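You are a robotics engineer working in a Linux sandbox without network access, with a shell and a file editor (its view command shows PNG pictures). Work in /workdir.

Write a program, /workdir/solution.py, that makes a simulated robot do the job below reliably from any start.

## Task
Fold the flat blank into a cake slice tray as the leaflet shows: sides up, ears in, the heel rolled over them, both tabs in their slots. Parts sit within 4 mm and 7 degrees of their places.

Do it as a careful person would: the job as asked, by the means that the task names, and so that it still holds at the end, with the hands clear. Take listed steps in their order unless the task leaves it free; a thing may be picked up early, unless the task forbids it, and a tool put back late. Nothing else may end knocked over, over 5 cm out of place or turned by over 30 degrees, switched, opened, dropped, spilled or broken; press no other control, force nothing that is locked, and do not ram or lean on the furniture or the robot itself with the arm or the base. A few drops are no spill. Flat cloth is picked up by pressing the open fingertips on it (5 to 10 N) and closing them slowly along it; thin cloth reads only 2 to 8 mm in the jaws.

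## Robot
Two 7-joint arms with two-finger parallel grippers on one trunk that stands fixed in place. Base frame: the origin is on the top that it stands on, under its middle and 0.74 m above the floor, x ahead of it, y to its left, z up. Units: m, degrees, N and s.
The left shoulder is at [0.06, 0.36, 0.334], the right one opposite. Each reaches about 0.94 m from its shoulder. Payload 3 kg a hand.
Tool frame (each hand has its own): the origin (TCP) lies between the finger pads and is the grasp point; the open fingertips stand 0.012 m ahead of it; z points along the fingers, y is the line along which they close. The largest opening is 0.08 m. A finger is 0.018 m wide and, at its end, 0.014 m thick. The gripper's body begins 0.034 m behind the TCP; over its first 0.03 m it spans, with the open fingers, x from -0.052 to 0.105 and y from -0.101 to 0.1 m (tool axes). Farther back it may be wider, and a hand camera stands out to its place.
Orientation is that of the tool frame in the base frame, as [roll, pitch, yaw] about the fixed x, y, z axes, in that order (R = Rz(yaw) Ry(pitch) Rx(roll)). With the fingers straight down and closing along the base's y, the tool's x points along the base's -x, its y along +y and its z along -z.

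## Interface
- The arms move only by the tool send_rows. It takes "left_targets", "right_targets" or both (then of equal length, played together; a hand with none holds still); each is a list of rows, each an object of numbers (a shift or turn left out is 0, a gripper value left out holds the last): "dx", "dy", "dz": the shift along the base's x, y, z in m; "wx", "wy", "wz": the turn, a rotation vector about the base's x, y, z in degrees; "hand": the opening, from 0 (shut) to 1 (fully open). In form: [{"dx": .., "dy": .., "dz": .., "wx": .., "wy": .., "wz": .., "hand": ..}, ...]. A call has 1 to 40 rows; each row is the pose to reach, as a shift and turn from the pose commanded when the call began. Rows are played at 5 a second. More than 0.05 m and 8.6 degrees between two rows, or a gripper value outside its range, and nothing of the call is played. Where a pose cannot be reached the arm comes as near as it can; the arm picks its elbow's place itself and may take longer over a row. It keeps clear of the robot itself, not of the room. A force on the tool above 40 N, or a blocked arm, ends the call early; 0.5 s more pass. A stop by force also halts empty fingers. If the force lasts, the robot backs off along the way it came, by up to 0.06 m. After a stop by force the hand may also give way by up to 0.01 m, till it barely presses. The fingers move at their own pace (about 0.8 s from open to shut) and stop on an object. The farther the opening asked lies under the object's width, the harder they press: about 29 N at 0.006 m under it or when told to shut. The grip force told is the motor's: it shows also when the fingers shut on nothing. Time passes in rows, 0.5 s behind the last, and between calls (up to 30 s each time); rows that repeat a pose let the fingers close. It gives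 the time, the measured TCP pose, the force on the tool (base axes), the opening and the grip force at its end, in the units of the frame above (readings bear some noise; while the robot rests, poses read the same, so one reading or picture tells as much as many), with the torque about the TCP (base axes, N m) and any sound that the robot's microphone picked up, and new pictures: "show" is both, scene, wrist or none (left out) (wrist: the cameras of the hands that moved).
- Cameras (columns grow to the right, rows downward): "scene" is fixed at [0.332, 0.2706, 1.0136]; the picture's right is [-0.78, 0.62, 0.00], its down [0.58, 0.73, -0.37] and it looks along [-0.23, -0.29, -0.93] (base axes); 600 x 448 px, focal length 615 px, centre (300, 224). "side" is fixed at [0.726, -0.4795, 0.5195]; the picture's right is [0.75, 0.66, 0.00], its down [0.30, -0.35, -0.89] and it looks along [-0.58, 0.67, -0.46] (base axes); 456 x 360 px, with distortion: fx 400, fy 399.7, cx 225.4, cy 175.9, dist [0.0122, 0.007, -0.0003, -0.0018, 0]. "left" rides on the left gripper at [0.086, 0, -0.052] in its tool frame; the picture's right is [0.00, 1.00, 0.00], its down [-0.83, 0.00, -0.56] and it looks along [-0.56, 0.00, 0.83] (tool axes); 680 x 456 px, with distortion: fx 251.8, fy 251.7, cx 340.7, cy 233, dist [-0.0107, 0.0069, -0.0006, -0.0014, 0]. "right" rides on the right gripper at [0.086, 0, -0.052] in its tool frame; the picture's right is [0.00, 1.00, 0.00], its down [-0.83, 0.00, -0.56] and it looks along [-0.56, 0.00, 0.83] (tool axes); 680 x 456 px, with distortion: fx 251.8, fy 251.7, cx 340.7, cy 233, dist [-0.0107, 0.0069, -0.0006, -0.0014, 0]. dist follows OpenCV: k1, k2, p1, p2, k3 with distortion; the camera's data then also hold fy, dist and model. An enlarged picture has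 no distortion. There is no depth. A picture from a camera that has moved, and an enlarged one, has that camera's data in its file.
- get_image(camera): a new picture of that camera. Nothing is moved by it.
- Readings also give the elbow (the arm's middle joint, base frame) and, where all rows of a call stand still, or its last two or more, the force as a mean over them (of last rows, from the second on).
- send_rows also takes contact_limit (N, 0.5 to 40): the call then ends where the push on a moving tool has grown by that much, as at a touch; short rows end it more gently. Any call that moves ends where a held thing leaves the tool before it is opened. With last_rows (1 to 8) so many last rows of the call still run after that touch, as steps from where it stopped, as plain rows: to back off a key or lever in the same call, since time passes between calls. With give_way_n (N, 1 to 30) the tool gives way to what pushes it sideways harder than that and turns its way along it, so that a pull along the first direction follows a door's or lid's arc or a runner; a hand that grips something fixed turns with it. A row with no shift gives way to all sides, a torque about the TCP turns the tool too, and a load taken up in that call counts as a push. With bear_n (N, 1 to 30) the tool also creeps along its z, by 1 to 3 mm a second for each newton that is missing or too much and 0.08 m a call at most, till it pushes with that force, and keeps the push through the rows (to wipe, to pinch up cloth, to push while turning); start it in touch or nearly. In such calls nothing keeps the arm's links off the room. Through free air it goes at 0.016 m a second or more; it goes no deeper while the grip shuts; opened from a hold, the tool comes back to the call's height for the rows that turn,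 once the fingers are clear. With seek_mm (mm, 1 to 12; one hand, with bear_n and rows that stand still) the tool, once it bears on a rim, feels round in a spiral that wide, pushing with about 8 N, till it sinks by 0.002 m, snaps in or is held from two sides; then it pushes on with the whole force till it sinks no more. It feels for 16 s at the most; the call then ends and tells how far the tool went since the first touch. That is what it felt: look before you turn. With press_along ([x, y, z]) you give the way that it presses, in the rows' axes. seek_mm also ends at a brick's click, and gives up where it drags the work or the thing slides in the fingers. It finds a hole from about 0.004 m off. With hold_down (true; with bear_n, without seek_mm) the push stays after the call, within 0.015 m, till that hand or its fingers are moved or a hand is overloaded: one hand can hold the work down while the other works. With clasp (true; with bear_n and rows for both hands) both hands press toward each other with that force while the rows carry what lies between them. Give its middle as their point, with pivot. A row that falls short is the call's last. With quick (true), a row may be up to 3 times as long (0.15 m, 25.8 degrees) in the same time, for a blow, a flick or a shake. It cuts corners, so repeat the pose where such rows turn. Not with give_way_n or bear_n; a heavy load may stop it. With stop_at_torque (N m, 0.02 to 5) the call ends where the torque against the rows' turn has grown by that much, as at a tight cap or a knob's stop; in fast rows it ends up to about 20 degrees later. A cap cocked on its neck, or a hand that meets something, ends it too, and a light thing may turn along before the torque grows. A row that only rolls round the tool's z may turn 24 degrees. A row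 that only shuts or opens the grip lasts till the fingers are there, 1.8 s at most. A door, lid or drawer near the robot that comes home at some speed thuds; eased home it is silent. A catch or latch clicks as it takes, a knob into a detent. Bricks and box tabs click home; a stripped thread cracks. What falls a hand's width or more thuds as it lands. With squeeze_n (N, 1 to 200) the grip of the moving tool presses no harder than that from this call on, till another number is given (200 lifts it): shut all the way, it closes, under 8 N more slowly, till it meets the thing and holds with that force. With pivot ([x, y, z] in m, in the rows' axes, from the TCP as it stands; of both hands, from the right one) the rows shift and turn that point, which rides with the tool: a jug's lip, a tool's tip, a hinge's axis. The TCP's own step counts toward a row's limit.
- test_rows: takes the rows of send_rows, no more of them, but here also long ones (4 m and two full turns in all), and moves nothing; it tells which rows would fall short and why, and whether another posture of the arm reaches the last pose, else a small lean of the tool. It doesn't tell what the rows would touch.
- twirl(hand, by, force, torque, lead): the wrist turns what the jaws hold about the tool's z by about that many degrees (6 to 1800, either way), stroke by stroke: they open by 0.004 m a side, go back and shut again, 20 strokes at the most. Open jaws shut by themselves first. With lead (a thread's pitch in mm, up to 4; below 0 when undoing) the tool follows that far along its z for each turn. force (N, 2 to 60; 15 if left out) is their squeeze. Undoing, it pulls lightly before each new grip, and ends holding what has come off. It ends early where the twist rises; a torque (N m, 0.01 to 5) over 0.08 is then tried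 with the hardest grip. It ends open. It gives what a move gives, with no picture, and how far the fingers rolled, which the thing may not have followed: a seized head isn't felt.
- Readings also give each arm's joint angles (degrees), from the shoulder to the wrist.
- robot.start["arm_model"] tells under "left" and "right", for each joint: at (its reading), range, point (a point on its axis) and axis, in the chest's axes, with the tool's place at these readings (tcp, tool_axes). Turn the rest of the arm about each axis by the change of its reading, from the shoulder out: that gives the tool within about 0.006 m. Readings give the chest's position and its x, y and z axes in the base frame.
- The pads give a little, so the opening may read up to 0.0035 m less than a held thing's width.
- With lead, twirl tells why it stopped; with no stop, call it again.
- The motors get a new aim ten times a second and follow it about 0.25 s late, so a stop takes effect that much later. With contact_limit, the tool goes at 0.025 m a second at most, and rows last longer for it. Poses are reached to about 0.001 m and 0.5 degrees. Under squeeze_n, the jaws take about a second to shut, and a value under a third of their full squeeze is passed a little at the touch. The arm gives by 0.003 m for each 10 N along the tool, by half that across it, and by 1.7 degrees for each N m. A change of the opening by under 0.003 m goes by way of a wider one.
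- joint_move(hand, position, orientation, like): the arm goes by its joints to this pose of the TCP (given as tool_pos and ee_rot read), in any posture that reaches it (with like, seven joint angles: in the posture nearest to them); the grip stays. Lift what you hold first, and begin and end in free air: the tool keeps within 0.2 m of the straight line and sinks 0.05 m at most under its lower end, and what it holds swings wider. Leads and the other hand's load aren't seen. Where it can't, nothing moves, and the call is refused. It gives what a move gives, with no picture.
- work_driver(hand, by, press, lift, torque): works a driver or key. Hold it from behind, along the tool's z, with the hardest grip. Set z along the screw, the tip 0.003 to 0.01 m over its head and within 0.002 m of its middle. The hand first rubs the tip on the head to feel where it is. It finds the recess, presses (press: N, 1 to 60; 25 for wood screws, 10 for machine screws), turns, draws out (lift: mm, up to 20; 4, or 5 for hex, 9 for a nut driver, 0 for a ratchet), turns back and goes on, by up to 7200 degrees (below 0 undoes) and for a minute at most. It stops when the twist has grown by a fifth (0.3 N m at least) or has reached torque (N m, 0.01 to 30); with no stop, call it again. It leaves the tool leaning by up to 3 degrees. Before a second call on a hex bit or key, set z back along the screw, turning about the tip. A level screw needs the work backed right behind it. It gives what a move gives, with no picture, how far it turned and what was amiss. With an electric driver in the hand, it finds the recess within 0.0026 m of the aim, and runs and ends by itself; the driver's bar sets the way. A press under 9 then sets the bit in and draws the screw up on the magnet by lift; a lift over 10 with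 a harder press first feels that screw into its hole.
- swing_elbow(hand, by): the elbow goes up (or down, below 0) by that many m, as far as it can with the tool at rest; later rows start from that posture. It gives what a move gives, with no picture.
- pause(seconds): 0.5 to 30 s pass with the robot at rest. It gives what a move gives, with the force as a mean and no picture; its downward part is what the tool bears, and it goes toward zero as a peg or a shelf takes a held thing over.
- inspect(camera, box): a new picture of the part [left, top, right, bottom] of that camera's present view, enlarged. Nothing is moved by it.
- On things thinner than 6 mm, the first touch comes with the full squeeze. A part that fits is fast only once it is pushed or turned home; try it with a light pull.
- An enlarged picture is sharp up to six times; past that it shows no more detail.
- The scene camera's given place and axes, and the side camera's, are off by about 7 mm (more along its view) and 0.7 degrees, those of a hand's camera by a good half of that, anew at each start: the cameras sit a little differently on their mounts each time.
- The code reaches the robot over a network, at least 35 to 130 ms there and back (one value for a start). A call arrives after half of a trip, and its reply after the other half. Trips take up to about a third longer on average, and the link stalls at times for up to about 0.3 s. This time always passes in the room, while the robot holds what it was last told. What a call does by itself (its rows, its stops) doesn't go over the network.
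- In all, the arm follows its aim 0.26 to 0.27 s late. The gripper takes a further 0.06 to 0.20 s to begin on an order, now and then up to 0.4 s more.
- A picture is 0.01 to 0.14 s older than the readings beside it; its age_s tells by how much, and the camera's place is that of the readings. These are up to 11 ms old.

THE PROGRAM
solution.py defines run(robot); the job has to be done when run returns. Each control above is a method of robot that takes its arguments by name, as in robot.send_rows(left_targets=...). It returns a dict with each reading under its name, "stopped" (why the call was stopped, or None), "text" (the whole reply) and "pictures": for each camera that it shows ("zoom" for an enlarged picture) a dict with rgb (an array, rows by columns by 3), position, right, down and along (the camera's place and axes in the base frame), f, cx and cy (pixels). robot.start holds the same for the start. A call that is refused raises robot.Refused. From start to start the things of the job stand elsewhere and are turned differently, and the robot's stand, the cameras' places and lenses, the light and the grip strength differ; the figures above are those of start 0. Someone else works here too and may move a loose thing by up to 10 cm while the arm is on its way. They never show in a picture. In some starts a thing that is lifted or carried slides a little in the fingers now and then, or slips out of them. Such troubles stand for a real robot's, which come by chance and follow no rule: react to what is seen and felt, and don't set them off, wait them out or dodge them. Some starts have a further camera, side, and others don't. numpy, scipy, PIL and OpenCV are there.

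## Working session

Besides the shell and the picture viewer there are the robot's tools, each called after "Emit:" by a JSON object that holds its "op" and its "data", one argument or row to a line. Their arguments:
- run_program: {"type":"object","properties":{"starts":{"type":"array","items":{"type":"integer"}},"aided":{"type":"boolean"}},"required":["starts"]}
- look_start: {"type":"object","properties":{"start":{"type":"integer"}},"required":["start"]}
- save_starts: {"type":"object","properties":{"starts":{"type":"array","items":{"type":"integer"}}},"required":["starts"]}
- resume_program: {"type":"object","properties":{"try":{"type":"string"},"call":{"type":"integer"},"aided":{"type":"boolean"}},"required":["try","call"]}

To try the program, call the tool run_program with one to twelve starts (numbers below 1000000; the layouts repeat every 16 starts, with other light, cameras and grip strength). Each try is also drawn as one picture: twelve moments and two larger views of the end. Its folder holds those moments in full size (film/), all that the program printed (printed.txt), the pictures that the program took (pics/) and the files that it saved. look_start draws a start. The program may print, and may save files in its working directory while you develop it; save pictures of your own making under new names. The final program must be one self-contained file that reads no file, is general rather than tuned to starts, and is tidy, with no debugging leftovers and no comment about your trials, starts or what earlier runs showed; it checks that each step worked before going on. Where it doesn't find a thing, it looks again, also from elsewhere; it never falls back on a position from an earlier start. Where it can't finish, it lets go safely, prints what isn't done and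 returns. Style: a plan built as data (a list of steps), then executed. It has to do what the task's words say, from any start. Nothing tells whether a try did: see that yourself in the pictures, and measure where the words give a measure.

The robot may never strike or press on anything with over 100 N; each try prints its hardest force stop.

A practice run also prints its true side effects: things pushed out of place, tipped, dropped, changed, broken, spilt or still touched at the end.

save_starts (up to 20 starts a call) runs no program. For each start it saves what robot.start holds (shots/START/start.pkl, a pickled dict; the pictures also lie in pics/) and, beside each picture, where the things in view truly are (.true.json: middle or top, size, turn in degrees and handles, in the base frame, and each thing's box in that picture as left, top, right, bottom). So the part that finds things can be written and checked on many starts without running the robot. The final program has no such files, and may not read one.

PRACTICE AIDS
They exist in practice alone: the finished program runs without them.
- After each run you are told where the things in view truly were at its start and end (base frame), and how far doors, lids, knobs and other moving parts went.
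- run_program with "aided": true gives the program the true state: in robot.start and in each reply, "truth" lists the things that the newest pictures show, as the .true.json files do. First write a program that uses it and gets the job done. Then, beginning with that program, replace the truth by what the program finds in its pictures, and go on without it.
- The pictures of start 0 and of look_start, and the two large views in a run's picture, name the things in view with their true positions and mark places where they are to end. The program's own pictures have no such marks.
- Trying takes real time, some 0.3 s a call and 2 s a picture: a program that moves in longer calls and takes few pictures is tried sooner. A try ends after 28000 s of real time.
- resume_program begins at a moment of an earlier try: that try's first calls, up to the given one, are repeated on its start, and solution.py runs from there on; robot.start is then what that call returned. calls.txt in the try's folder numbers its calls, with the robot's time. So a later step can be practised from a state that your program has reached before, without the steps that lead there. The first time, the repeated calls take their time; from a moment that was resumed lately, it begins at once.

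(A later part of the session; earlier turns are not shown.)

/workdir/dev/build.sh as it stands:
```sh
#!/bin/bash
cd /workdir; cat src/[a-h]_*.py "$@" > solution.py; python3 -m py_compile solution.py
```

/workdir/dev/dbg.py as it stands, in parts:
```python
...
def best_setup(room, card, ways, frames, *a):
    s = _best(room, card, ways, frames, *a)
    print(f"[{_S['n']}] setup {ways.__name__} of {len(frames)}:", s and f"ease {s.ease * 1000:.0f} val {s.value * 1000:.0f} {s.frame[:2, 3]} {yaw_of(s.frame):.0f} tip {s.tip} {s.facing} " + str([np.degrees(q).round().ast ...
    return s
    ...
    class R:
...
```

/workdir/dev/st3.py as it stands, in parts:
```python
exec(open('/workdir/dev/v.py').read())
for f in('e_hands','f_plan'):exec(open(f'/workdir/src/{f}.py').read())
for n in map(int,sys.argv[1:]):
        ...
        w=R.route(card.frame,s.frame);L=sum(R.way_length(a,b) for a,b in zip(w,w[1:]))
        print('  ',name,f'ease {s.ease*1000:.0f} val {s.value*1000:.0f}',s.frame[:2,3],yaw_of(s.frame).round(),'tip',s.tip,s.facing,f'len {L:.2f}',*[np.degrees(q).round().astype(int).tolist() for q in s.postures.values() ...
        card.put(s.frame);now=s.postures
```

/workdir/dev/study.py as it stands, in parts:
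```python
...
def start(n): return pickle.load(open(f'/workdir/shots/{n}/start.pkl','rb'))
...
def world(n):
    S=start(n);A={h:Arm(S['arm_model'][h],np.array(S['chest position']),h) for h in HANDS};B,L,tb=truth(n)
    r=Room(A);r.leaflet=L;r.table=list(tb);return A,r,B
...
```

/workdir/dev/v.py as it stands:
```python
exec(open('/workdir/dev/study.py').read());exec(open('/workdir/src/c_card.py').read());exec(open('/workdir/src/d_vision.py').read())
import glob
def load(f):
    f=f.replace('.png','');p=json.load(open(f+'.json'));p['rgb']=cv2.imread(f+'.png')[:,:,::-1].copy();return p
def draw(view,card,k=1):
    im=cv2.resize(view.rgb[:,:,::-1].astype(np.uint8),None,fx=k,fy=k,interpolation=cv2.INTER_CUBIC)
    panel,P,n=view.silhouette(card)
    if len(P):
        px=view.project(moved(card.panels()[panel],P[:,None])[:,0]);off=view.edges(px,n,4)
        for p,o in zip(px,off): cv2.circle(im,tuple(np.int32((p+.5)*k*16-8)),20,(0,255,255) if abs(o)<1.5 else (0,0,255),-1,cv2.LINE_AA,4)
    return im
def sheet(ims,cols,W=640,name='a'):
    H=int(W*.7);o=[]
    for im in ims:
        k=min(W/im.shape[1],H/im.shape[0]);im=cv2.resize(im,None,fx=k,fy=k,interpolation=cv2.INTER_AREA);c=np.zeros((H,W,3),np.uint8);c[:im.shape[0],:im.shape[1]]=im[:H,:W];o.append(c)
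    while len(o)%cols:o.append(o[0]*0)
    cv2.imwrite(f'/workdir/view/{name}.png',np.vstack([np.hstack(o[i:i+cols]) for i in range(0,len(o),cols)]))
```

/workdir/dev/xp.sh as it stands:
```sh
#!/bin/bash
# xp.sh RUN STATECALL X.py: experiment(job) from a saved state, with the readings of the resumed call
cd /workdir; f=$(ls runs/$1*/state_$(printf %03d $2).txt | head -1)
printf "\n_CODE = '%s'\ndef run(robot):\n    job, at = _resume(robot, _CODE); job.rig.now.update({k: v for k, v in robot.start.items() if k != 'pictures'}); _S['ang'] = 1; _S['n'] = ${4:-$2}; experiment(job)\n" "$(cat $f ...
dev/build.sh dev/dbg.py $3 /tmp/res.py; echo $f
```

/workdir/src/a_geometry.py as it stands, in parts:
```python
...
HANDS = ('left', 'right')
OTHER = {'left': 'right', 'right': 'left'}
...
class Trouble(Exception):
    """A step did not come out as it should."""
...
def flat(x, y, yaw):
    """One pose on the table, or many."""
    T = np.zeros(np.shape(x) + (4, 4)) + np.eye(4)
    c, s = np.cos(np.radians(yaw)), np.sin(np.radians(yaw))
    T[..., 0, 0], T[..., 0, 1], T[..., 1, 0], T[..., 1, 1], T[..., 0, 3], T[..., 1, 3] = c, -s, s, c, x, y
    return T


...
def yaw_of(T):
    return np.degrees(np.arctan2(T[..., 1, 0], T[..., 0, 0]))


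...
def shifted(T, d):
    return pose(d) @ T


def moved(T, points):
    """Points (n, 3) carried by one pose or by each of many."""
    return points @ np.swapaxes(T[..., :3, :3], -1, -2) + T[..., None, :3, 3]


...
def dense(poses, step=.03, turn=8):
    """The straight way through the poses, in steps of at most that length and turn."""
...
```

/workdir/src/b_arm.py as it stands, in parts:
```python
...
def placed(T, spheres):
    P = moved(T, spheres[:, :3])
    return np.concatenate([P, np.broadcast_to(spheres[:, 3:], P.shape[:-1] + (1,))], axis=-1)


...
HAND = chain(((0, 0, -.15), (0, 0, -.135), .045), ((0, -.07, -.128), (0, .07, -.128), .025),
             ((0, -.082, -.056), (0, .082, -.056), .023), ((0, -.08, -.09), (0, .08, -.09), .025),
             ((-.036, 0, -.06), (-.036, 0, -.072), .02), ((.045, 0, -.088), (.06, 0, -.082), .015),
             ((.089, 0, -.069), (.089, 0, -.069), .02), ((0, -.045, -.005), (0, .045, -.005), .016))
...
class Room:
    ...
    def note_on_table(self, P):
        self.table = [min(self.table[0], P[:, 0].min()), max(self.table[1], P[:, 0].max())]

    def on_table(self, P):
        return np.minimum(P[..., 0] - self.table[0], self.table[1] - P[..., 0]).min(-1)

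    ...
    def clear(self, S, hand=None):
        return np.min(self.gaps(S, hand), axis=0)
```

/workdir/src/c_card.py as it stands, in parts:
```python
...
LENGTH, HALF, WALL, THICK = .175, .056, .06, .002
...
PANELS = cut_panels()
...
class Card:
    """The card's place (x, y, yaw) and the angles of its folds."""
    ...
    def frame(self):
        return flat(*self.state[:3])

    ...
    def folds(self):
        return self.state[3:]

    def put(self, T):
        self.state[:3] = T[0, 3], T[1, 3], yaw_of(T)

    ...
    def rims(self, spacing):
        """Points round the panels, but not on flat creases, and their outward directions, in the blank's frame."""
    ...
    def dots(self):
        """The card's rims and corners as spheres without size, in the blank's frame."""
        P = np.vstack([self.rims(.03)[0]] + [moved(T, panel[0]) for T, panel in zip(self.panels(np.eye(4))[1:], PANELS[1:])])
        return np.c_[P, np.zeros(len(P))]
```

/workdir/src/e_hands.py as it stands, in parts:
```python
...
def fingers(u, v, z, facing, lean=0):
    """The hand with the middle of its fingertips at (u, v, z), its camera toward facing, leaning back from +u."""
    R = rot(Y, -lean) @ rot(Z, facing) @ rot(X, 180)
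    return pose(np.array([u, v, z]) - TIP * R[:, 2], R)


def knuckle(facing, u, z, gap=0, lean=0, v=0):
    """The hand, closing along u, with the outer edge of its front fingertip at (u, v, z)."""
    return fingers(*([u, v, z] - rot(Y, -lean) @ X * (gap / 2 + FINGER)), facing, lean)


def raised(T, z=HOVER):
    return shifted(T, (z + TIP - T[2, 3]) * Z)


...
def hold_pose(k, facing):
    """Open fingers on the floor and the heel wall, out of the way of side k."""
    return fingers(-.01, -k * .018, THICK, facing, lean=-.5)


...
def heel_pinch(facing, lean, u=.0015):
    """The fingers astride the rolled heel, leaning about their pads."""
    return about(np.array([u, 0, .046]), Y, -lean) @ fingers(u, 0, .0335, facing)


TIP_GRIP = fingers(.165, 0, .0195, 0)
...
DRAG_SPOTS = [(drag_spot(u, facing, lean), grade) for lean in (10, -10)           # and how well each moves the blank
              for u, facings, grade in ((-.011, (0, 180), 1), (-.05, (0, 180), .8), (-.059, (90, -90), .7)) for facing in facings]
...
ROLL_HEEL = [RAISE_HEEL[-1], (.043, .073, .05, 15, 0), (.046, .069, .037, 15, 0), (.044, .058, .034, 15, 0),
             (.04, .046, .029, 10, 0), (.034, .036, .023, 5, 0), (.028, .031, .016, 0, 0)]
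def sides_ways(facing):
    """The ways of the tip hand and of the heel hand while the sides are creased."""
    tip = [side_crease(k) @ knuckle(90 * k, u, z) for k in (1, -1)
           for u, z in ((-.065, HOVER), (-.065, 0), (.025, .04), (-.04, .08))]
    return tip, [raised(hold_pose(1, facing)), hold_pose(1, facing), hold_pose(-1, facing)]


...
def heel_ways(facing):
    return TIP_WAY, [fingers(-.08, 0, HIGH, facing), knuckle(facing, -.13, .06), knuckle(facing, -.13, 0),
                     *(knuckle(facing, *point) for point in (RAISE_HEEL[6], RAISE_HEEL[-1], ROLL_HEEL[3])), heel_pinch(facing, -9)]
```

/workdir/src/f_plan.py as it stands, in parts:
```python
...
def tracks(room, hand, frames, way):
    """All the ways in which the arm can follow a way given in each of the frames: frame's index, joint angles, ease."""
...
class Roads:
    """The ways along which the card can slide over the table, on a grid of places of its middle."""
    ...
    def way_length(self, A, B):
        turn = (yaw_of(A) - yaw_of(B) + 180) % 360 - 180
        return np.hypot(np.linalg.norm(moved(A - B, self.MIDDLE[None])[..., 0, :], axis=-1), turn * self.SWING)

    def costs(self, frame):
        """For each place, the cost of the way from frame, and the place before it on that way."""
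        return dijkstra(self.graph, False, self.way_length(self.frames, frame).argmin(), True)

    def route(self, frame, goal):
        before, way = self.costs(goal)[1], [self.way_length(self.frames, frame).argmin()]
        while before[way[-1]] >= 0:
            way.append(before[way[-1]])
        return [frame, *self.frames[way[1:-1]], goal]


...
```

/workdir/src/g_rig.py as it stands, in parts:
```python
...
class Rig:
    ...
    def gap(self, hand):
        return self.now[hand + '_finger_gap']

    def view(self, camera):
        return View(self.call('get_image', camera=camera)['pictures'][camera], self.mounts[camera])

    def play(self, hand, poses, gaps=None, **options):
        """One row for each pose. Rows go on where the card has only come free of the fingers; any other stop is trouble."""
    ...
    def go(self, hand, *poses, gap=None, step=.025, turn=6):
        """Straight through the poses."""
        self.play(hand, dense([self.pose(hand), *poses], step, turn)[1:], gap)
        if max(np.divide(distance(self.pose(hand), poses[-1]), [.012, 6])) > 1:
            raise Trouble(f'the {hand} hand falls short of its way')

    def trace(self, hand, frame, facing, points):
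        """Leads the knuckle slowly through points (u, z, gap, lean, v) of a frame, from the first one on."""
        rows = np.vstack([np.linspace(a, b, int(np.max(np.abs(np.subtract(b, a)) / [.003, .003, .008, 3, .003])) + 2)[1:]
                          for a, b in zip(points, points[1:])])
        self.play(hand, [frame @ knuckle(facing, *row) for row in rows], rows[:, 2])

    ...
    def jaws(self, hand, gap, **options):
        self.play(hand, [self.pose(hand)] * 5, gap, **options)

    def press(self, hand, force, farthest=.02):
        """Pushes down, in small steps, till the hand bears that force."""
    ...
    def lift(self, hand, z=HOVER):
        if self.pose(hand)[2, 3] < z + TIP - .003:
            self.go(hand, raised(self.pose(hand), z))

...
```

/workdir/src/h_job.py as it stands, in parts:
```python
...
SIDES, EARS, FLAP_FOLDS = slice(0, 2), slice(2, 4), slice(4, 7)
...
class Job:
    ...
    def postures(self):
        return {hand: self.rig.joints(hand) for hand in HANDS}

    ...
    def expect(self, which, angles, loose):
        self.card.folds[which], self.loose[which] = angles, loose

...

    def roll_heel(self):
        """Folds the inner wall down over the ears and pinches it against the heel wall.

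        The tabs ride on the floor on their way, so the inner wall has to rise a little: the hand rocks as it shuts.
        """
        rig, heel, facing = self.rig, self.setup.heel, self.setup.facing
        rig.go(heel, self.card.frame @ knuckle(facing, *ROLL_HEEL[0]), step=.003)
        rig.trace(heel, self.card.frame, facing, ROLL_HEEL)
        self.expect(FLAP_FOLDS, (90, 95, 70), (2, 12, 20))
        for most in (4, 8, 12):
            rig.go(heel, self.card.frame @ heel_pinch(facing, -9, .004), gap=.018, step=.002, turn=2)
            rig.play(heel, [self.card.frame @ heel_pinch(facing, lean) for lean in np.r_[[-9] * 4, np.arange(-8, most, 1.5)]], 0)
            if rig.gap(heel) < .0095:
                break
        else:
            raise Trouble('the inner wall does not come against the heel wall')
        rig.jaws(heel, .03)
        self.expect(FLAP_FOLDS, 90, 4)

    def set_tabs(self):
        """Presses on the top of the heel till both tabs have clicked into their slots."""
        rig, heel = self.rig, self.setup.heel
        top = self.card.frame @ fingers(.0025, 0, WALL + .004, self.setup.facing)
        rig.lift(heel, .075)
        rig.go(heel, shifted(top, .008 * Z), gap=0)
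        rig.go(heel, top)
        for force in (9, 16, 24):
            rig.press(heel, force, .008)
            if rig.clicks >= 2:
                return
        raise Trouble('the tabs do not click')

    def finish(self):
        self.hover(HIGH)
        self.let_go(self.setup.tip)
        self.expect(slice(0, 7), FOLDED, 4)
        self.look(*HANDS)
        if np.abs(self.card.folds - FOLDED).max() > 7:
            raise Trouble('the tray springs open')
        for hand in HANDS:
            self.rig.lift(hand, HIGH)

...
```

Emit:
{"op": "resume_program", "data": {
  "try": "050_start7",
  "call": 169,
  "aided": true
}}

```text
start 7: the program crashed; ended at 343 s after 20 calls; force stops 0; side effects: slice roll is still touched; slice right side is still touched; slice left side is still touched; picture: runs/053_start7/film.png
truly, at the start (base frame, m): cake slice blank middle [0.293, -0.001, 0.001], turned -148.0 degrees; leaflet middle [0.514, -0.135, 0.133], turned -88.0 degrees; cake slice blank left side middle [0.347, 0.021, 0.001], turned to -0.0 degrees (shut 90.0, open 0.0); cake slice blank right side middle [0.249, -0.041, 0.001], turned to -0.0 degrees (shut 90.0, open 0.0)
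truly, at the end (base frame, m): cake slice blank middle [0.337, 0.088, 0.001], turned 132.0 degrees; cake slice blank wall top middle [0.401, 0.146, 0.061], turned to 85.1 degrees (shut 90.0, open 0.0); cake slice blank inner wall middle [0.396, 0.141, 0.034], turned to 86.0 degrees (shut 90.0, open 0.0); cake slice blank heel wall middle [0.402, 0.148, 0.031], turned to 88.8 degrees (shut 90.0, open 0.0); cake slice blank right ear middle [0.378, 0.17, 0.03], turned to 106.9 degrees (shut 107.0, open 0.0); cake slice blank right side middle [0.317, 0.109, 0.031], turned to 90.6 degrees (shut 90.0, open 0.0); cake slice blank left side middle [0.355, 0.067, 0.031], turned to 91.0 degrees (shut 90.0, open 0.0); leaflet middle [0.514, -0.135, 0.133], turned -88.0 degrees
truly, parts that move: cake slice blank left side turns from 90 (shut) to 0 (open) degrees: -0 at the start, -0 to 91.2 on the way, 91 at the end; cake slice blank right side turns from 90 (shut) to 0 (open) degrees: -0 at the start, -0 to 90.6 on the way, 90.6 at the end; cake slice blank inner wall turns from 90 (shut) to 0 (open) degrees: 52.4 at the start, 52.4 to 95.3 on the way, 86 at the end; cake slice blank heel wall turns from 90 (shut) to 0 (open) degrees: 90 at the start, 88.8 to 90 on the way, 88.8 at the end; cake slice blank wall top turns from 90 (shut) to 0 (open) degrees: 105 at the start, 78.4 to 105 on the way, 85.1 at the end; cake slice blank right ear turns from 107 (shut) to 0 (open) degrees: 107.1 at the start, 106.9 to 107.1 on the way, 106.9 at the end
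  [170] send l n2 p 3.8 -0.6 33.0 F 2.2 0.5 0.2 g 17.8/1
   true [ 91.2  90.5 -99.  106.9  89.1 103.1  57.3]
  [172] send l n8 p 1.9 0.6 33.5 F 4.3 -1.4 1.3 g 14.2/15
   true [ 91.1  90.5 -99.  106.9  89.2 101.2  63. ]
  [174] send l n3 p 1.6 0.6 33.5 F 0.7 -0.6 0.5 g 11.1/13
   true [ 91.1  90.5 -99.  106.9  89.   86.8  82.7]
  [176] send l n3 p 1.9 -0.4 34.0 F -3.3 1.5 -1.0 g 9.4/13
   true [ 91.1  90.6 -99.  106.9  89.2  78.4  95.3]
  [178] send l n5 p 2.2 -0.6 33.9 F 0.9 0.3 0.8 g 30.1/0
   true [ 91.1  90.6 -99.  106.9  89.1  78.7  94.6]
  [180] send l n2 p 2.5 -1.8 76.3 F 0.1 -0.2 1.1 g 30.1/0
  [181] send l n2 p 2.9 1.0 71.4 F 0.2 0.1 0.3 g 0.1/21
  [182] send l n1 p 3.2 -0.1 63.6 F -1.0 -0.5 0.0 g 0.1/21
  [183] send l n1 p 2.7 -0.1 62.6 F -1.3 -0.6 4.1 g 0.1/22
  [184] send l n1 p 2.7 -0.0 62.3 F -0.2 -2.0 9.4 g 0.1/22
  [185] send l n1 p 2.7 0.1 62.2 F 0.9 -3.6 12.8 g 0.1/21
  [186] send l n1 p 2.6 0.2 62.1 F 1.7 -5.5 16.2 g 0.1/22
  [187] send l n1 p 2.6 0.2 61.9 F 0.9 -4.6 18.3 g 0.1/22
  [188] send l n1 p 2.5 0.4 61.8 F 1.4 -6.7 21.5 g 0.1/21
  [189] send l n1 p 2.4 0.5 61.7 F 2.6 -4.6 24.1 g 0.1/22
Traceback (most recent call last):
  File "solution.py", line 1480, in run
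    job, at = _resume(robot, _CODE); job.rig.now.update({k: v for k, v in robot.start.items() if k != 'pictures'}); _S['ang'] = 1; _S['n'] = 169; experiment(job)
                                                                                                                                                  ~~~~~~~~~~^^^^^
  File "solution.py", line 1476, in experiment
    job.set_tabs(); job.finish()
    ~~~~~~~~~~~~^^
  File "solution.py", line 1325, in set_tabs
    raise Trouble('the tabs do not click')
<run_path>.Trouble: the tabs do not click
```

```bash
cd /workdir && cat > dev/x1.py <<'EOF'
def experiment(job):
    rig, heel, facing = job.rig, job.setup.heel, job.setup.facing
    B = job.card.frame
    rig.go(heel, B @ heel_pinch(facing, -3, .004), gap=.018, step=.002, turn=2); rig.view(heel)
    rig.play(heel, [B @ heel_pinch(facing, -3)] * 6, 0, squeeze_n=15); rig.view(heel)
    for a, b in ((-2, 4), (3, -3), (-2, 4), (3, -3), (-2, 4), (3, -3)):
        rig.play(heel, [B @ heel_pinch(facing, l) for l in np.linspace(a, b, 5)]); rig.view(heel)
    rig.jaws(heel, .03, squeeze_n=200)
    rig.view(heel)
    job.expect(FLAP_FOLDS, 90, 4)
    job.set_tabs(); job.finish()
EOF
dev/xp.sh 050 166 dev/x1.py 169
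```

```text
runs/050_start7/state_166.txt
```

Emit:
{"op": "resume_program", "data": {
  "try": "050_start7",
  "call": 169,
  "aided": true
}}

```text
start 7: the program ran to its end; ended at 356 s after 34 calls; force stops 0; side effects: none; picture: runs/054_start7/film.png
truly, at the start (base frame, m): cake slice blank middle [0.293, -0.001, 0.001], turned -148.0 degrees; leaflet middle [0.514, -0.135, 0.133], turned -88.0 degrees; cake slice blank left side middle [0.347, 0.021, 0.001], turned to -0.0 degrees (shut 90.0, open 0.0); cake slice blank right side middle [0.249, -0.041, 0.001], turned to -0.0 degrees (shut 90.0, open 0.0)
truly, at the end (base frame, m): cake slice blank middle [0.338, 0.089, 0.001], turned 132.0 degrees; cake slice blank wall top middle [0.402, 0.147, 0.061], turned to 88.5 degrees (shut 90.0, open 0.0); cake slice blank heel wall middle [0.403, 0.148, 0.031], turned to 89.3 degrees (shut 90.0, open 0.0); cake slice blank inner wall middle [0.399, 0.145, 0.033], turned to 90.8 degrees (shut 90.0, open 0.0); cake slice blank left ear middle [0.423, 0.123, 0.03], turned to 107.0 degrees (shut 107.0, open 0.0); cake slice blank right ear middle [0.379, 0.171, 0.03], turned to 106.9 degrees (shut 107.0, open 0.0); cake slice blank right side middle [0.318, 0.11, 0.031], turned to 90.6 degrees (shut 90.0, open 0.0); cake slice blank left side middle [0.357, 0.068, 0.031], turned to 91.0 degrees (shut 90.0, open 0.0); leaflet middle [0.514, -0.135, 0.133], turned -88.0 degrees
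truly, parts that move: cake slice blank left side turns from 90 (shut) to 0 (open) degrees: -0 at the start, -0 to 91.2 on the way, 91 at the end; cake slice blank right side turns from 90 (shut) to 0 (open) degrees: -0 at the start, -0 to 90.6 on the way, 90.6 at the end; cake slice blank inner wall turns from 90 (shut) to 0 (open) degrees: 52.4 at the start, 52.4 to 107.5 on the way, 90.8 at the end; cake slice blank heel wall turns from 90 (shut) to 0 (open) degrees: 90 at the start, 89.2 to 90.1 on the way, 89.3 at the end; cake slice blank wall top turns from 90 (shut) to 0 (open) degrees: 105 at the start, 72.9 to 105 on the way, 88.5 at the end; cake slice blank right ear turns from 107 (shut) to 0 (open) degrees: 107.1 at the start, 106.9 to 107.3 on the way, 106.9 at the end; cake slice blank left ear turns from 107 (shut) to 0 (open) degrees: 107 at the start, 107 to 107 on the way, 107 at the end
  [170] send l n2 p 3.8 -0.8 33.8 F 2.2 0.5 0.4 g 17.8/1
   true [ 91.2  90.5 -99.  106.9  89.3 103.6  56.7]
  [172] send l n6 p 0.9 1.0 33.1 F 3.7 0.3 0.8 g 15.1/13
   true [ 91.2  90.5 -99.  106.9  89.2 101.4  62.7]
  [174] send l n5 p 0.7 0.2 33.4 F -2.5 -0.5 0.2 g 8.9/13
   true [ 91.2  90.5 -99.  106.9  89.2  77.6  96.5]
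  [176] send l n5 p 0.9 0.0 34.0 F -4.0 1.1 1.3 g 9.9/15
   true [ 91.1  90.5 -99.  107.2  90.1  75.8  98.4]
  [178] send l n5 p 1.3 -0.3 33.7 F -5.4 -0.8 0.8 g 6.7/15
   true [ 91.1  90.6 -99.  107.   89.6  72.9 107.5]
  [180] send l n5 p 0.7 -0.1 33.5 F -8.1 -0.1 2.3 g 6.7/15
   true [ 91.1  90.6 -99.  107.2  90.1  79.3 101.1]
  [182] send l n5 p 2.1 0.3 33.6 F -8.8 -0.9 -0.8 g 7.1/15
   true [ 91.   90.6 -99.  107.   89.9  75.  105.4]
  [184] send l n5 p 1.0 0.1 33.4 F -9.2 0.1 2.4 g 6.8/14
   true [ 91.   90.6 -99.  107.3  90.1  81.8  98.5]
  [186] send l n5 p 2.9 -0.0 32.3 F 0.1 0.2 0.0 g 29.6/0
   true [ 91.   90.6 -99.  106.9  89.3  83.7  95.6]
  [188] send l n2 p 3.3 0.0 75.6 F 0.1 -0.5 -0.7 g 29.6/0
  [189] send l n1 p 2.6 0.3 71.8 F 0.1 -0.5 -0.9 g 0.1/22
  [190] send l n1 p 3.1 -0.1 63.6 F 0.2 -0.4 0.1 g 0.1/22
  [191] send l n1 p 2.3 -0.0 62.4 F -1.3 -0.3 0.6 g 0.1/22
  [192] send l n1 p 2.2 0.0 62.1 F 1.2 0.7 4.6 g 0.1/22 TEXT ['heard: click, click']
  [193] send l n1 p 2.2 0.0 62.1 F 1.5 -0.1 8.3 g 0.1/22
  [194] send l n4 p 3.4 -0.9 136.1 F 0.1 0.0 -0.4 g 0.1/22
  [195] send l n4 p -81.0 0.1 139.4 F 0.5 -0.5 -0.5 g 0.1/22
   true [ 91.   90.6 -99.  106.9  89.3  88.5  90.8]
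   true [ 91.   90.6 -99.  106.9  89.3  88.5  90.8]
[197] fit 0.4030 0.1491 -137.9 moved [-5.003 -0.988] -0.2 folds [ 89 90 106 106 89 90 90] agree 0.42 [ 0 32 180 44 20 140 0 0] stray 0.00 doubt 0.3 0.4 0.2 | err -1.0 -0.9 0.1 true [ 91 91 -99 107 89 88 91]
  [198] send r n1 p 172.3 1.0 21.3 F -0.2 -0.7 0.3 g 12.1/10
  [199] send r n5 p 172.3 0.8 21.8 F -1.0 0.5 -0.2 g 79.8/0
  [200] send r n3 p 173.6 0.9 88.4 F -0.8 -0.5 0.5 g 79.8/0
   true [ 91.   90.6 -99.  106.9  89.3  88.5  90.8]
   true [ 91.   90.6 107.  106.9  89.3  88.5  90.8]
[202] fit 0.4036 0.1492 -136.8 moved [-0.498 0.258] 1.0 folds [ 90 89 108 108 92 90 90] agree 0.72 [ 0 328 128 32 4 128 100 0] stray 0.00 doubt 0.3 0.3 0.2 | err -1.6 0.9 1.2 true [ 91 91 107 107 89 88 91]
  [203] send r n3 p 174.2 -2.6 140.8 F 0.0 -0.1 0.8 g 79.8/0
```

```bash
cd /workdir
python3 - <<'EOF'
p='/workdir/src/h_job.py'; s=open(p).read()
a=s.index("    def roll_heel(self):"); b=s.index("    def finish(self):")
s=s[:a]+'''    def roll_heel(self):
        """Folds the inner wall down over the ears, and ends with the fingers astride the heel."""
        rig, heel, facing = self.rig, self.setup.heel, self.setup.facing
        rig.go(heel, self.card.frame @ knuckle(facing, *ROLL_HEEL[0]), step=.003)
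        rig.trace(heel, self.card.frame, facing, ROLL_HEEL)
        self.expect(FLAP_FOLDS, (90, 104, 57), (2, 5, 8))

    def close_heel(self):
        """Pinches the inner wall flat. Its tabs ride on the floor, so it has to rise a little: the hand rocks it up."""
        rig, heel = self.rig, self.setup.heel
        rocking = [self.card.frame @ heel_pinch(self.setup.facing, lean) for lean in (-3, -3, -3, -1.5, 0, 1.5, 3, 4, 2, 0, -1.5, -3)]
        rig.go(heel, self.card.frame @ heel_pinch(self.setup.facing, -3, .004), step=.01)
        for squeeze in (16, 16, 16, 22, 30):
            rig.play(heel, rocking, 0, squeeze_n=squeeze)
            if rig.gap(heel) < .0075:
                break
        if not .003 < rig.gap(heel) < .009:
            raise Trouble(f'the inner wall does not lie against the heel wall (gap {rig.gap(heel):.4f} m)')
        rig.jaws(heel, .03, squeeze_n=200)
        self.expect(FLAP_FOLDS, 90, 4)

    def set_tabs(self):
        """Brings the tabs over their slots and presses on the top of the heel till both have clicked home."""
        rig, heel = self.rig, self.setup.heel
        top = self.card.frame @ fingers(.0025, 0, WALL + .004, self.setup.facing)
        for _ in range(3):
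            self.close_heel()
            rig.lift(heel, .075)
            rig.go(heel, shifted(top, .008 * Z), gap=0)
            rig.go(heel, top)
            for force in (9, 16):
                rig.press(heel, force, .008)
                if rig.clicks >= 2:
                    return
            rig.lift(heel, .075)
            rig.jaws(heel, .04)
        raise Trouble('the tabs do not click')

'''+s[b:]
open(p,'w').write(s)
p='/workdir/src/e_hands.py'; s=open(p).read()
s=s.replace("heel_pinch(facing, -9)]","heel_pinch(facing, -3)]")
open(p,'w').write(s)
EOF
cat > dev/st5.py <<'EOF'
exec(open('/workdir/dev/v.py').read())
for f in('e_hands','f_plan'):exec(open(f'/workdir/src/{f}.py').read())
exec(os.environ.get('X',''))
for n in map(int,sys.argv[1:]):
    A,room,B=world(n);now={h:A[h].at for h in HANDS};card=Card([0,0,0]);card.put(B)
    room.table=[-.04,.12];room.note_on_table(moved(B,card.rims(.01)[0]));room.note_on_table(moved(room.leaflet,np.array([[.19,.2,0],[.19,-.2,0]])))
    print(n,B[:2,3],yaw_of(B).round(),'leaflet',room.leaflet[:2,3],yaw_of(room.leaflet).round())
    for name,ways,folds,spots,lam in(('sides',sides_ways,[0]*7,[s for s,w in DRAG_SPOTS if w==1],.012),('ears',ears_ways,[90,90,0,0,0,0,0],[TIP_GRIP],.012),('heel',heel_ways,[90,90,90,90,0,0,0],[TIP_GRIP],.012))[:int(os.environ.get('K',3))]:
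        t=time.time();card.folds[:]=folds;R=Roads(room,card,spots);c=R.costs(card.frame)[0]
        s=best_setup(room,card,ways,np.r_[card.frame[None],R.frames],np.r_[0,c*lam+.002],now)
        if not s: print('  ',name,'none',round(time.time()-t));continue
        w=R.route(card.frame,s.frame);L=sum(R.way_length(a,b) for a,b in zip(w,w[1:]))
        print('  ',name,f'ease {s.ease*1000:.0f} val {s.value*1000:.0f}',s.frame[:2,3],yaw_of(s.frame).round(),'tip',s.tip,s.facing,f'len {L:.2f}',*[np.degrees(q).round().astype(int).tolist() for q in s.postures.values()],round(time.time()-t),flush=True)
        card.put(s.frame);now=s.postures
EOF
(X='Room.SIDE=.58' python3 dev/st5.py 2 14 1 15 4 > /tmp/a.txt 2>&1 &) ; python3 dev/st5.py 2 14 1 15 4 > /tmp/b.txt 2>&1; sleep 10; cat /tmp/a.txt; echo; cat /tmp/b.txt
```

```text
2 [-0.001 -0.162] 3.0 leaflet [ 0.28 -0.11] 5.0
   sides none 7
   ears ease 11 val -1 [0.181 0.157] 50.0 tip left -90 len 0.55 [58, 12, -55, 152, -154, -23, 29] [33, 19, 44, 140, -29, 28, -39] 7
   heel ease 10 val 6 [0.225 0.174] 60.0 tip left -90 len 0.06 [48, 14, -54, 150, -152, -24, 29] [20, 11, 54, 141, -17, 34, -63] 7
14 [ 0.149 -0.145] -146.0 leaflet [0.314 0.011] 9.0
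   sides ease 7 val -7 [ 0.275 -0.286] 120.0 tip left -90 len 0.37 [60, 22, 23, 130, -16, 31, 18] [68, 11, -57, 154, -157, -22, -40] 6
   ears ease 6 val 3 [ 0.29  -0.328] 110.0 tip left -90 len 0.06 [46, 20, 24, 133, -17, 30, 14] [43, 11, -56, 153, -155, -23, -56] 8
   heel ease 11 val -1 [ 0.25  -0.172] -70.0 tip right 90 len 0.69 [46, 13, -55, 151, -154, -23, 37] [38, 8, 32, 140, -8, 33, -84] 10
1 [ 0.184 -0.094] 99.0 leaflet [ 0.344 -0.004] 15.0
   sides ease 11 val 3 [ 0.279 -0.263] 130.0 tip left -90 len 0.25 [91, 21, -5, 130, 4, 30, 15] [71, 13, -56, 151, -154, -23, -48] 8
   ears ease 17 val 4 [ 0.297 -0.201] -40.0 tip right 90 len 0.63 [-45, 5, 46, 157, -12, 20, -128] [75, 23, -5, 126, 4, 31, -63] 11
   heel ease 11 val 9 [ 0.301 -0.197] -50.0 tip right 90 len 0.03 [-49, 1, 49, 161, -3, 18, -127] [75, 13, -6, 131, 2, 36, -73] 11
15 [ 0.153 -0.026] 64.0 leaflet [-0.065  0.04 ] 179.0
   sides ease 11 val -6 [ 0.21  -0.148] 70.0 tip left -90 len 0.18 [-36, 41, 87, 161, -71, 43, -13] [98, 12, -55, 152, -154, -24, 39] 10
   ears ease 9 val 2 [ 0.195 -0.05 ] 80.0 tip left -90 len 0.12 [96, 14, -54, 150, -152, -24, 98] [103, 14, -46, 147, -155, -25, 45] 8
   heel ease 9 val 2 [0.21  0.052] 70.0 tip left -90 len 0.12 [76, 11, -56, 153, -156, -22, 68] [-35, 69, 95, 157, -77, 73, -40] 8
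4 [ 0.11  -0.081] 29.0 leaflet [ 0.382 -0.115] 3.0
   sides ease 10 val -10 [ 0.175 -0.13 ] 80.0 tip left -90 len 0.20 [-34, 72, 87, 165, -89, 72, 13] [107, 12, -56, 152, -155, -23, 39] 13
   ears ease 20 val 11 [0.301 0.117] 50.0 tip left 90 len 0.33 [-65, 9, 72, 158, -25, 21, -99] [111, 19, -42, 141, 27, 28, 85] 10
   heel ease 11 val 11 [0.301 0.117] 50.0 tip left 90 len 0.00 [-65, 9, 72, 158, -25, 21, -99] [122, 6, -55, 146, 9, 31, 99] 12

2 [-0.001 -0.162] 3.0 leaflet [ 0.28 -0.11] 5.0
   sides none 7
   ears ease 11 val -1 [0.181 0.157] 50.0 tip left -90 len 0.55 [58, 12, -55, 152, -154, -23, 29] [33, 19, 44, 140, -29, 28, -39] 7
   heel ease 9 val 5 [0.205 0.134] 60.0 tip left -90 len 0.04 [59, 11, -56, 153, -155, -23, 41] [42, 1, 34, 149, -1, 30, -73] 7
14 [ 0.149 -0.145] -146.0 leaflet [0.314 0.011] 9.0
   sides ease 7 val -7 [ 0.275 -0.286] 120.0 tip left -90 len 0.37 [60, 22, 23, 130, -16, 31, 18] [68, 11, -57, 154, -157, -22, -40] 6
   ears ease 11 val 1 [ 0.181 -0.157] -50.0 tip right 90 len 0.58 [58, 12, -55, 152, -154, -23, 29] [33, 19, 44, 140, -29, 28, -39] 8
   heel ease 10 val 7 [ 0.25  -0.132] -70.0 tip right 90 len 0.09 [55, 13, -55, 151, -153, -24, 46] [36, 2, 32, 148, -2, 31, -90] 9
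1 [ 0.184 -0.094] 99.0 leaflet [ 0.344 -0.004] 15.0
   sides ease 11 val 3 [ 0.279 -0.263] 130.0 tip left -90 len 0.25 [91, 21, -5, 130, 4, 30, 15] [71, 13, -56, 151, -154, -23, -48] 8
   ears ease 5 val 2 [ 0.279 -0.263] 130.0 tip left 90 len 0.00 [87, 13, -7, 142, 4, 25, 27] [-36, 13, 55, 151, 152, -24, -176] 11
   heel ease 11 val -3 [ 0.25  -0.132] -70.0 tip right -90 len 0.63 [54, 13, -54, 151, -153, -24, 46] [77, 2, -9, 147, 1, 31, 88] 13
15 [ 0.153 -0.026] 64.0 leaflet [-0.065  0.04 ] 179.0
   sides ease 8 val -8 [ 0.2  -0.13] 90.0 tip left -90 len 0.19 [-29, 40, 90, 165, -72, 42, 19] [101, 15, -54, 149, -152, -25, 21] 9
   ears ease 9 val 3 [ 0.195 -0.05 ] 80.0 tip left -90 len 0.09 [96, 14, -54, 150, -152, -24, 98] [103, 14, -46, 147, -155, -25, 45] 8
   heel ease 3 val -4 [0.21  0.072] 70.0 tip left -90 len 0.14 [71, 9, -54, 155, -159, -21, 68] [-40, 27, 103, 157, -45, 38, -57] 8
4 [ 0.11  -0.081] 29.0 leaflet [ 0.382 -0.115] 3.0
   sides ease 9 val -11 [ 0.2  -0.13] 90.0 tip left -90 len 0.24 [-29, 40, 90, 165, -72, 42, 20] [101, 15, -54, 149, -152, -25, 21] 12
   ears ease 19 val 10 [0.301 0.117] 50.0 tip left 90 len 0.33 [-15, 2, 27, 159, -3, 19, -115] [111, 19, -42, 141, 27, 28, 85] 10
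   heel ease 11 val 11 [0.301 0.117] 50.0 tip left 90 len 0.00 [-15, 2, 27, 159, -3, 19, -115] [122, 6, -55, 146, 9, 31, 99] 11
```

```bash
cd /workdir && cat > dev/st6.py <<'EOF'
exec(open('/workdir/dev/v.py').read())
for f in('e_hands','f_plan'):exec(open(f'/workdir/src/{f}.py').read())
exec(os.environ.get('X',''))
def one(k):
    def ways(facing):
        t,h=sides_ways(facing);return (t[:4] if k==1 else t[4:]),[raised(hold_pose(k,facing)),hold_pose(k,facing)]
    return ways
for n in map(int,sys.argv[1:]):
    A,room,B=world(n);now={h:A[h].at for h in HANDS};card=Card([0,0,0]);card.put(B)
    room.table=[-.04,.12];room.note_on_table(moved(B,card.rims(.01)[0]));room.note_on_table(moved(room.leaflet,np.array([[.19,.2,0],[.19,-.2,0]])))
    print(n,B[:2,3],yaw_of(B).round(),'leaflet',room.leaflet[:2,3],yaw_of(room.leaflet).round())
    R=Roads(room,card,[s for s,w in DRAG_SPOTS if w==1]);c=R.costs(card.frame)[0];F=R.frames
    ce=np.minimum(room.clear(placed(F,card.dots())),room.on_table(moved(F,PANELS[0][0])));ok=np.flatnonzero(ce>0);print('card',len(ok))
    hf=room.clear(placed(F[ok,None]@np.array(dense(sides_ways(90)[0],.05,20)),HAND),True).min(1)>0;print('hand free',hf.sum())
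    for tip in HANDS:
        a,_,e=tracks(room,tip,F[ok[hf]],sides_ways(90)[0]);print(tip,len(np.unique(a)))
        G=F[ok[hf]][np.unique(a)]
        for f in(90,-90):
            b,_,e=tracks(room,OTHER[tip],G,sides_ways(f)[1]);print('  heel',f,len(np.unique(b)),[(*T[:2,3].round(2),round(yaw_of(T))) for T in G[np.unique(b)]][:6])
    for name,ways in(('L',one(1)),('R',one(-1))):
        s=best_setup(room,card,ways,np.r_[card.frame[None],R.frames],np.r_[0,c*.012+.002],now)
        if not s: print('  ',name,'none');continue
        w=R.route(card.frame,s.frame);L=sum(R.way_length(a,b) for a,b in zip(w,w[1:]))
        print('  ',name,f'ease {s.ease*1000:.0f} val {s.value*1000:.0f}',s.frame[:2,3],yaw_of(s.frame).round(),'tip',s.tip,s.facing,f'len {L:.2f} cost {c[R.way_length(R.frames,s.frame).argmin()]:.2f}',*[np.degrees(q).round().astype(int).tolist() for q in s.postures.values()],flush=True)
EOF
python3 dev/st6.py 2 14 4 15 | sed 's/np.float64//g'; python3 -c "
import pickle;S=pickle.load(open('/workdir/shots/2/start.pkl','rb'));print(S['arm_model']['left']['range'])"
```

```text
2 [-0.001 -0.162] 3.0 leaflet [ 0.28 -0.11] 5.0
card 1934
hand free 80
left 6
  heel 90 0 []
  heel -90 0 []
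right 32
  heel 90 2 [((0.23), (0.19), 60), ((0.25), (0.19), 60)]
  heel -90 3 [((0.23), (0.19), 60), ((0.25), (0.19), 60), ((0.25), (0.21), 60)]
   L ease 4 val -33 [ 0.155 -0.09 ] 80.0 tip left -90 len 0.31 cost 2.45 [127, 13, -55, 151, -153, -24, 110] [119, 19, -62, 149, -143, -27, 34]
   R ease 2 val -53 [0.135 0.09 ] -80.0 tip right 90 len 0.67 cost 3.95 [131, 12, -55, 152, -154, -23, 115] [130, 21, -70, 152, -135, -29, 29]
14 [ 0.149 -0.145] -146.0 leaflet [0.314 0.011] 9.0
card 1346
hand free 83
left 56
  heel 90 9 [((0.13), (0.09), -80), ((0.17), (0.03), -100), ((0.17), (0.05), -100), ((0.16), (0.05), -90), ((0.16), (0.07), -90), ((0.18), (0.03), -90)]
  heel -90 10 [((0.13), (0.09), -80), ((0.17), (0.03), -100), ((0.17), (0.05), -100), ((0.16), (0.05), -90), ((0.16), (0.07), -90), ((0.18), (0.05), -90)]
right 16
  heel 90 5 [((0.17), (-0.05), 100), ((0.17), (-0.03), 100), ((0.17), (-0.03), 110), ((0.19), (-0.03), 110), ((0.18), (0.07), -90)]
  heel -90 5 [((0.17), (-0.05), 100), ((0.17), (-0.03), 100), ((0.17), (-0.03), 110), ((0.19), (-0.03), 110), ((0.18), (0.07), -90)]
   L ease 7 val -4 [ 0.175 -0.05 ] -80.0 tip right -90 len 0.26 cost 0.46 [79, 14, -54, 150, -152, -24, 98] [70, 6, 7, 153, -2, 21, 88]
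   R ease 4 val -10 [ 0.343 -0.319] 140.0 tip left -90 len 0.39 cost 0.75 [74, 21, -5, 130, 4, 30, 44] [-32, 13, 43, 148, 157, -24, -19]
4 [ 0.11  -0.081] 29.0 leaflet [ 0.382 -0.115] 3.0
card 5140
hand free 734
left 250
  heel 90 95 [((0.11), (0.13), -60), ((0.1), (0.14), -40), ((0.13), (0.09), -80), ((0.13), (0.11), -70), ((0.12), (0.11), -60), ((0.11), (0.09), -10)]
  heel -90 94 [((0.06), (0.16), -40), ((0.11), (0.13), -60), ((0.1), (0.14), -40), ((0.09), (0.16), -30), ((0.13), (0.09), -80), ((0.13), (0.11), -70)]
right 502
  heel 90 266 [((0.09), (-0.15), 30), ((0.1), (-0.14), 40), ((0.11), (-0.13), 60), ((0.11), (-0.15), 20), ((0.11), (-0.15), 30), ((0.12), (-0.14), 40)]
  heel -90 281 [((0.07), (0.13), 20), ((0.1), (-0.14), 40), ((0.11), (-0.13), 60), ((0.09), (0.11), 10), ((0.09), (0.13), 20), ((0.11), (-0.15), 30)]
   L ease 7 val -11 [ 0.205 -0.146] 60.0 tip left -90 len 0.17 cost 1.07 [35, -2, 28, 165, 3, 17, -78] [100, 12, -56, 153, -155, -23, 51]
   R ease 7 val -10 [ 0.13 -0.14] 0.0 tip right 90 len 0.17 cost 1.08 [-8, 14, 43, 146, 156, -25, 39] [55, 16, 26, 140, -15, 27, 3]
15 [ 0.153 -0.026] 64.0 leaflet [-0.065  0.04 ] 179.0
card 2319
hand free 482
left 290
  heel 90 144 [((0.11), (0.13), -60), ((0.1), (0.14), -40), ((0.13), (0.09), -80), ((0.13), (0.11), -70), ((0.12), (0.11), -60), ((0.11), (0.09), -10)]
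  heel -90 117 [((0.11), (0.13), -60), ((0.1), (0.14), -40), ((0.09), (0.16), -30), ((0.13), (0.09), -80), ((0.13), (0.11), -70), ((0.12), (0.11), -60)]
right 316
  heel 90 149 [((0.09), (-0.15), 30), ((0.1), (-0.14), 40), ((0.11), (-0.13), 60), ((0.11), (-0.15), 20), ((0.11), (-0.15), 30), ((0.12), (-0.14), 40)]
  heel -90 177 [((0.07), (0.13), 20), ((0.1), (-0.14), 40), ((0.11), (-0.13), 60), ((0.09), (0.11), 10), ((0.09), (0.13), 20), ((0.11), (-0.15), 30)]
   L ease 7 val -9 [ 0.215 -0.17 ] 80.0 tip left -90 len 0.21 cost 0.94 [45, -2, 28, 164, 2, 17, -47] [96, 11, -57, 153, -156, -23, 27]
   R ease 3 val 0 [ 0.153 -0.026] 64.0 tip left -90 len 0.00 cost 0.00 [-50, 20, 85, 160, -49, 26, -17] [72, -3, 6, 166, 2, 17, -77]
[[-164.0, 164.0], [-99.0, 99.0], [-164.0, 164.0], [6.0, 174.0], [-164.0, 164.0], [-33.0, 179.0], [-209.0, 119.0]]
```

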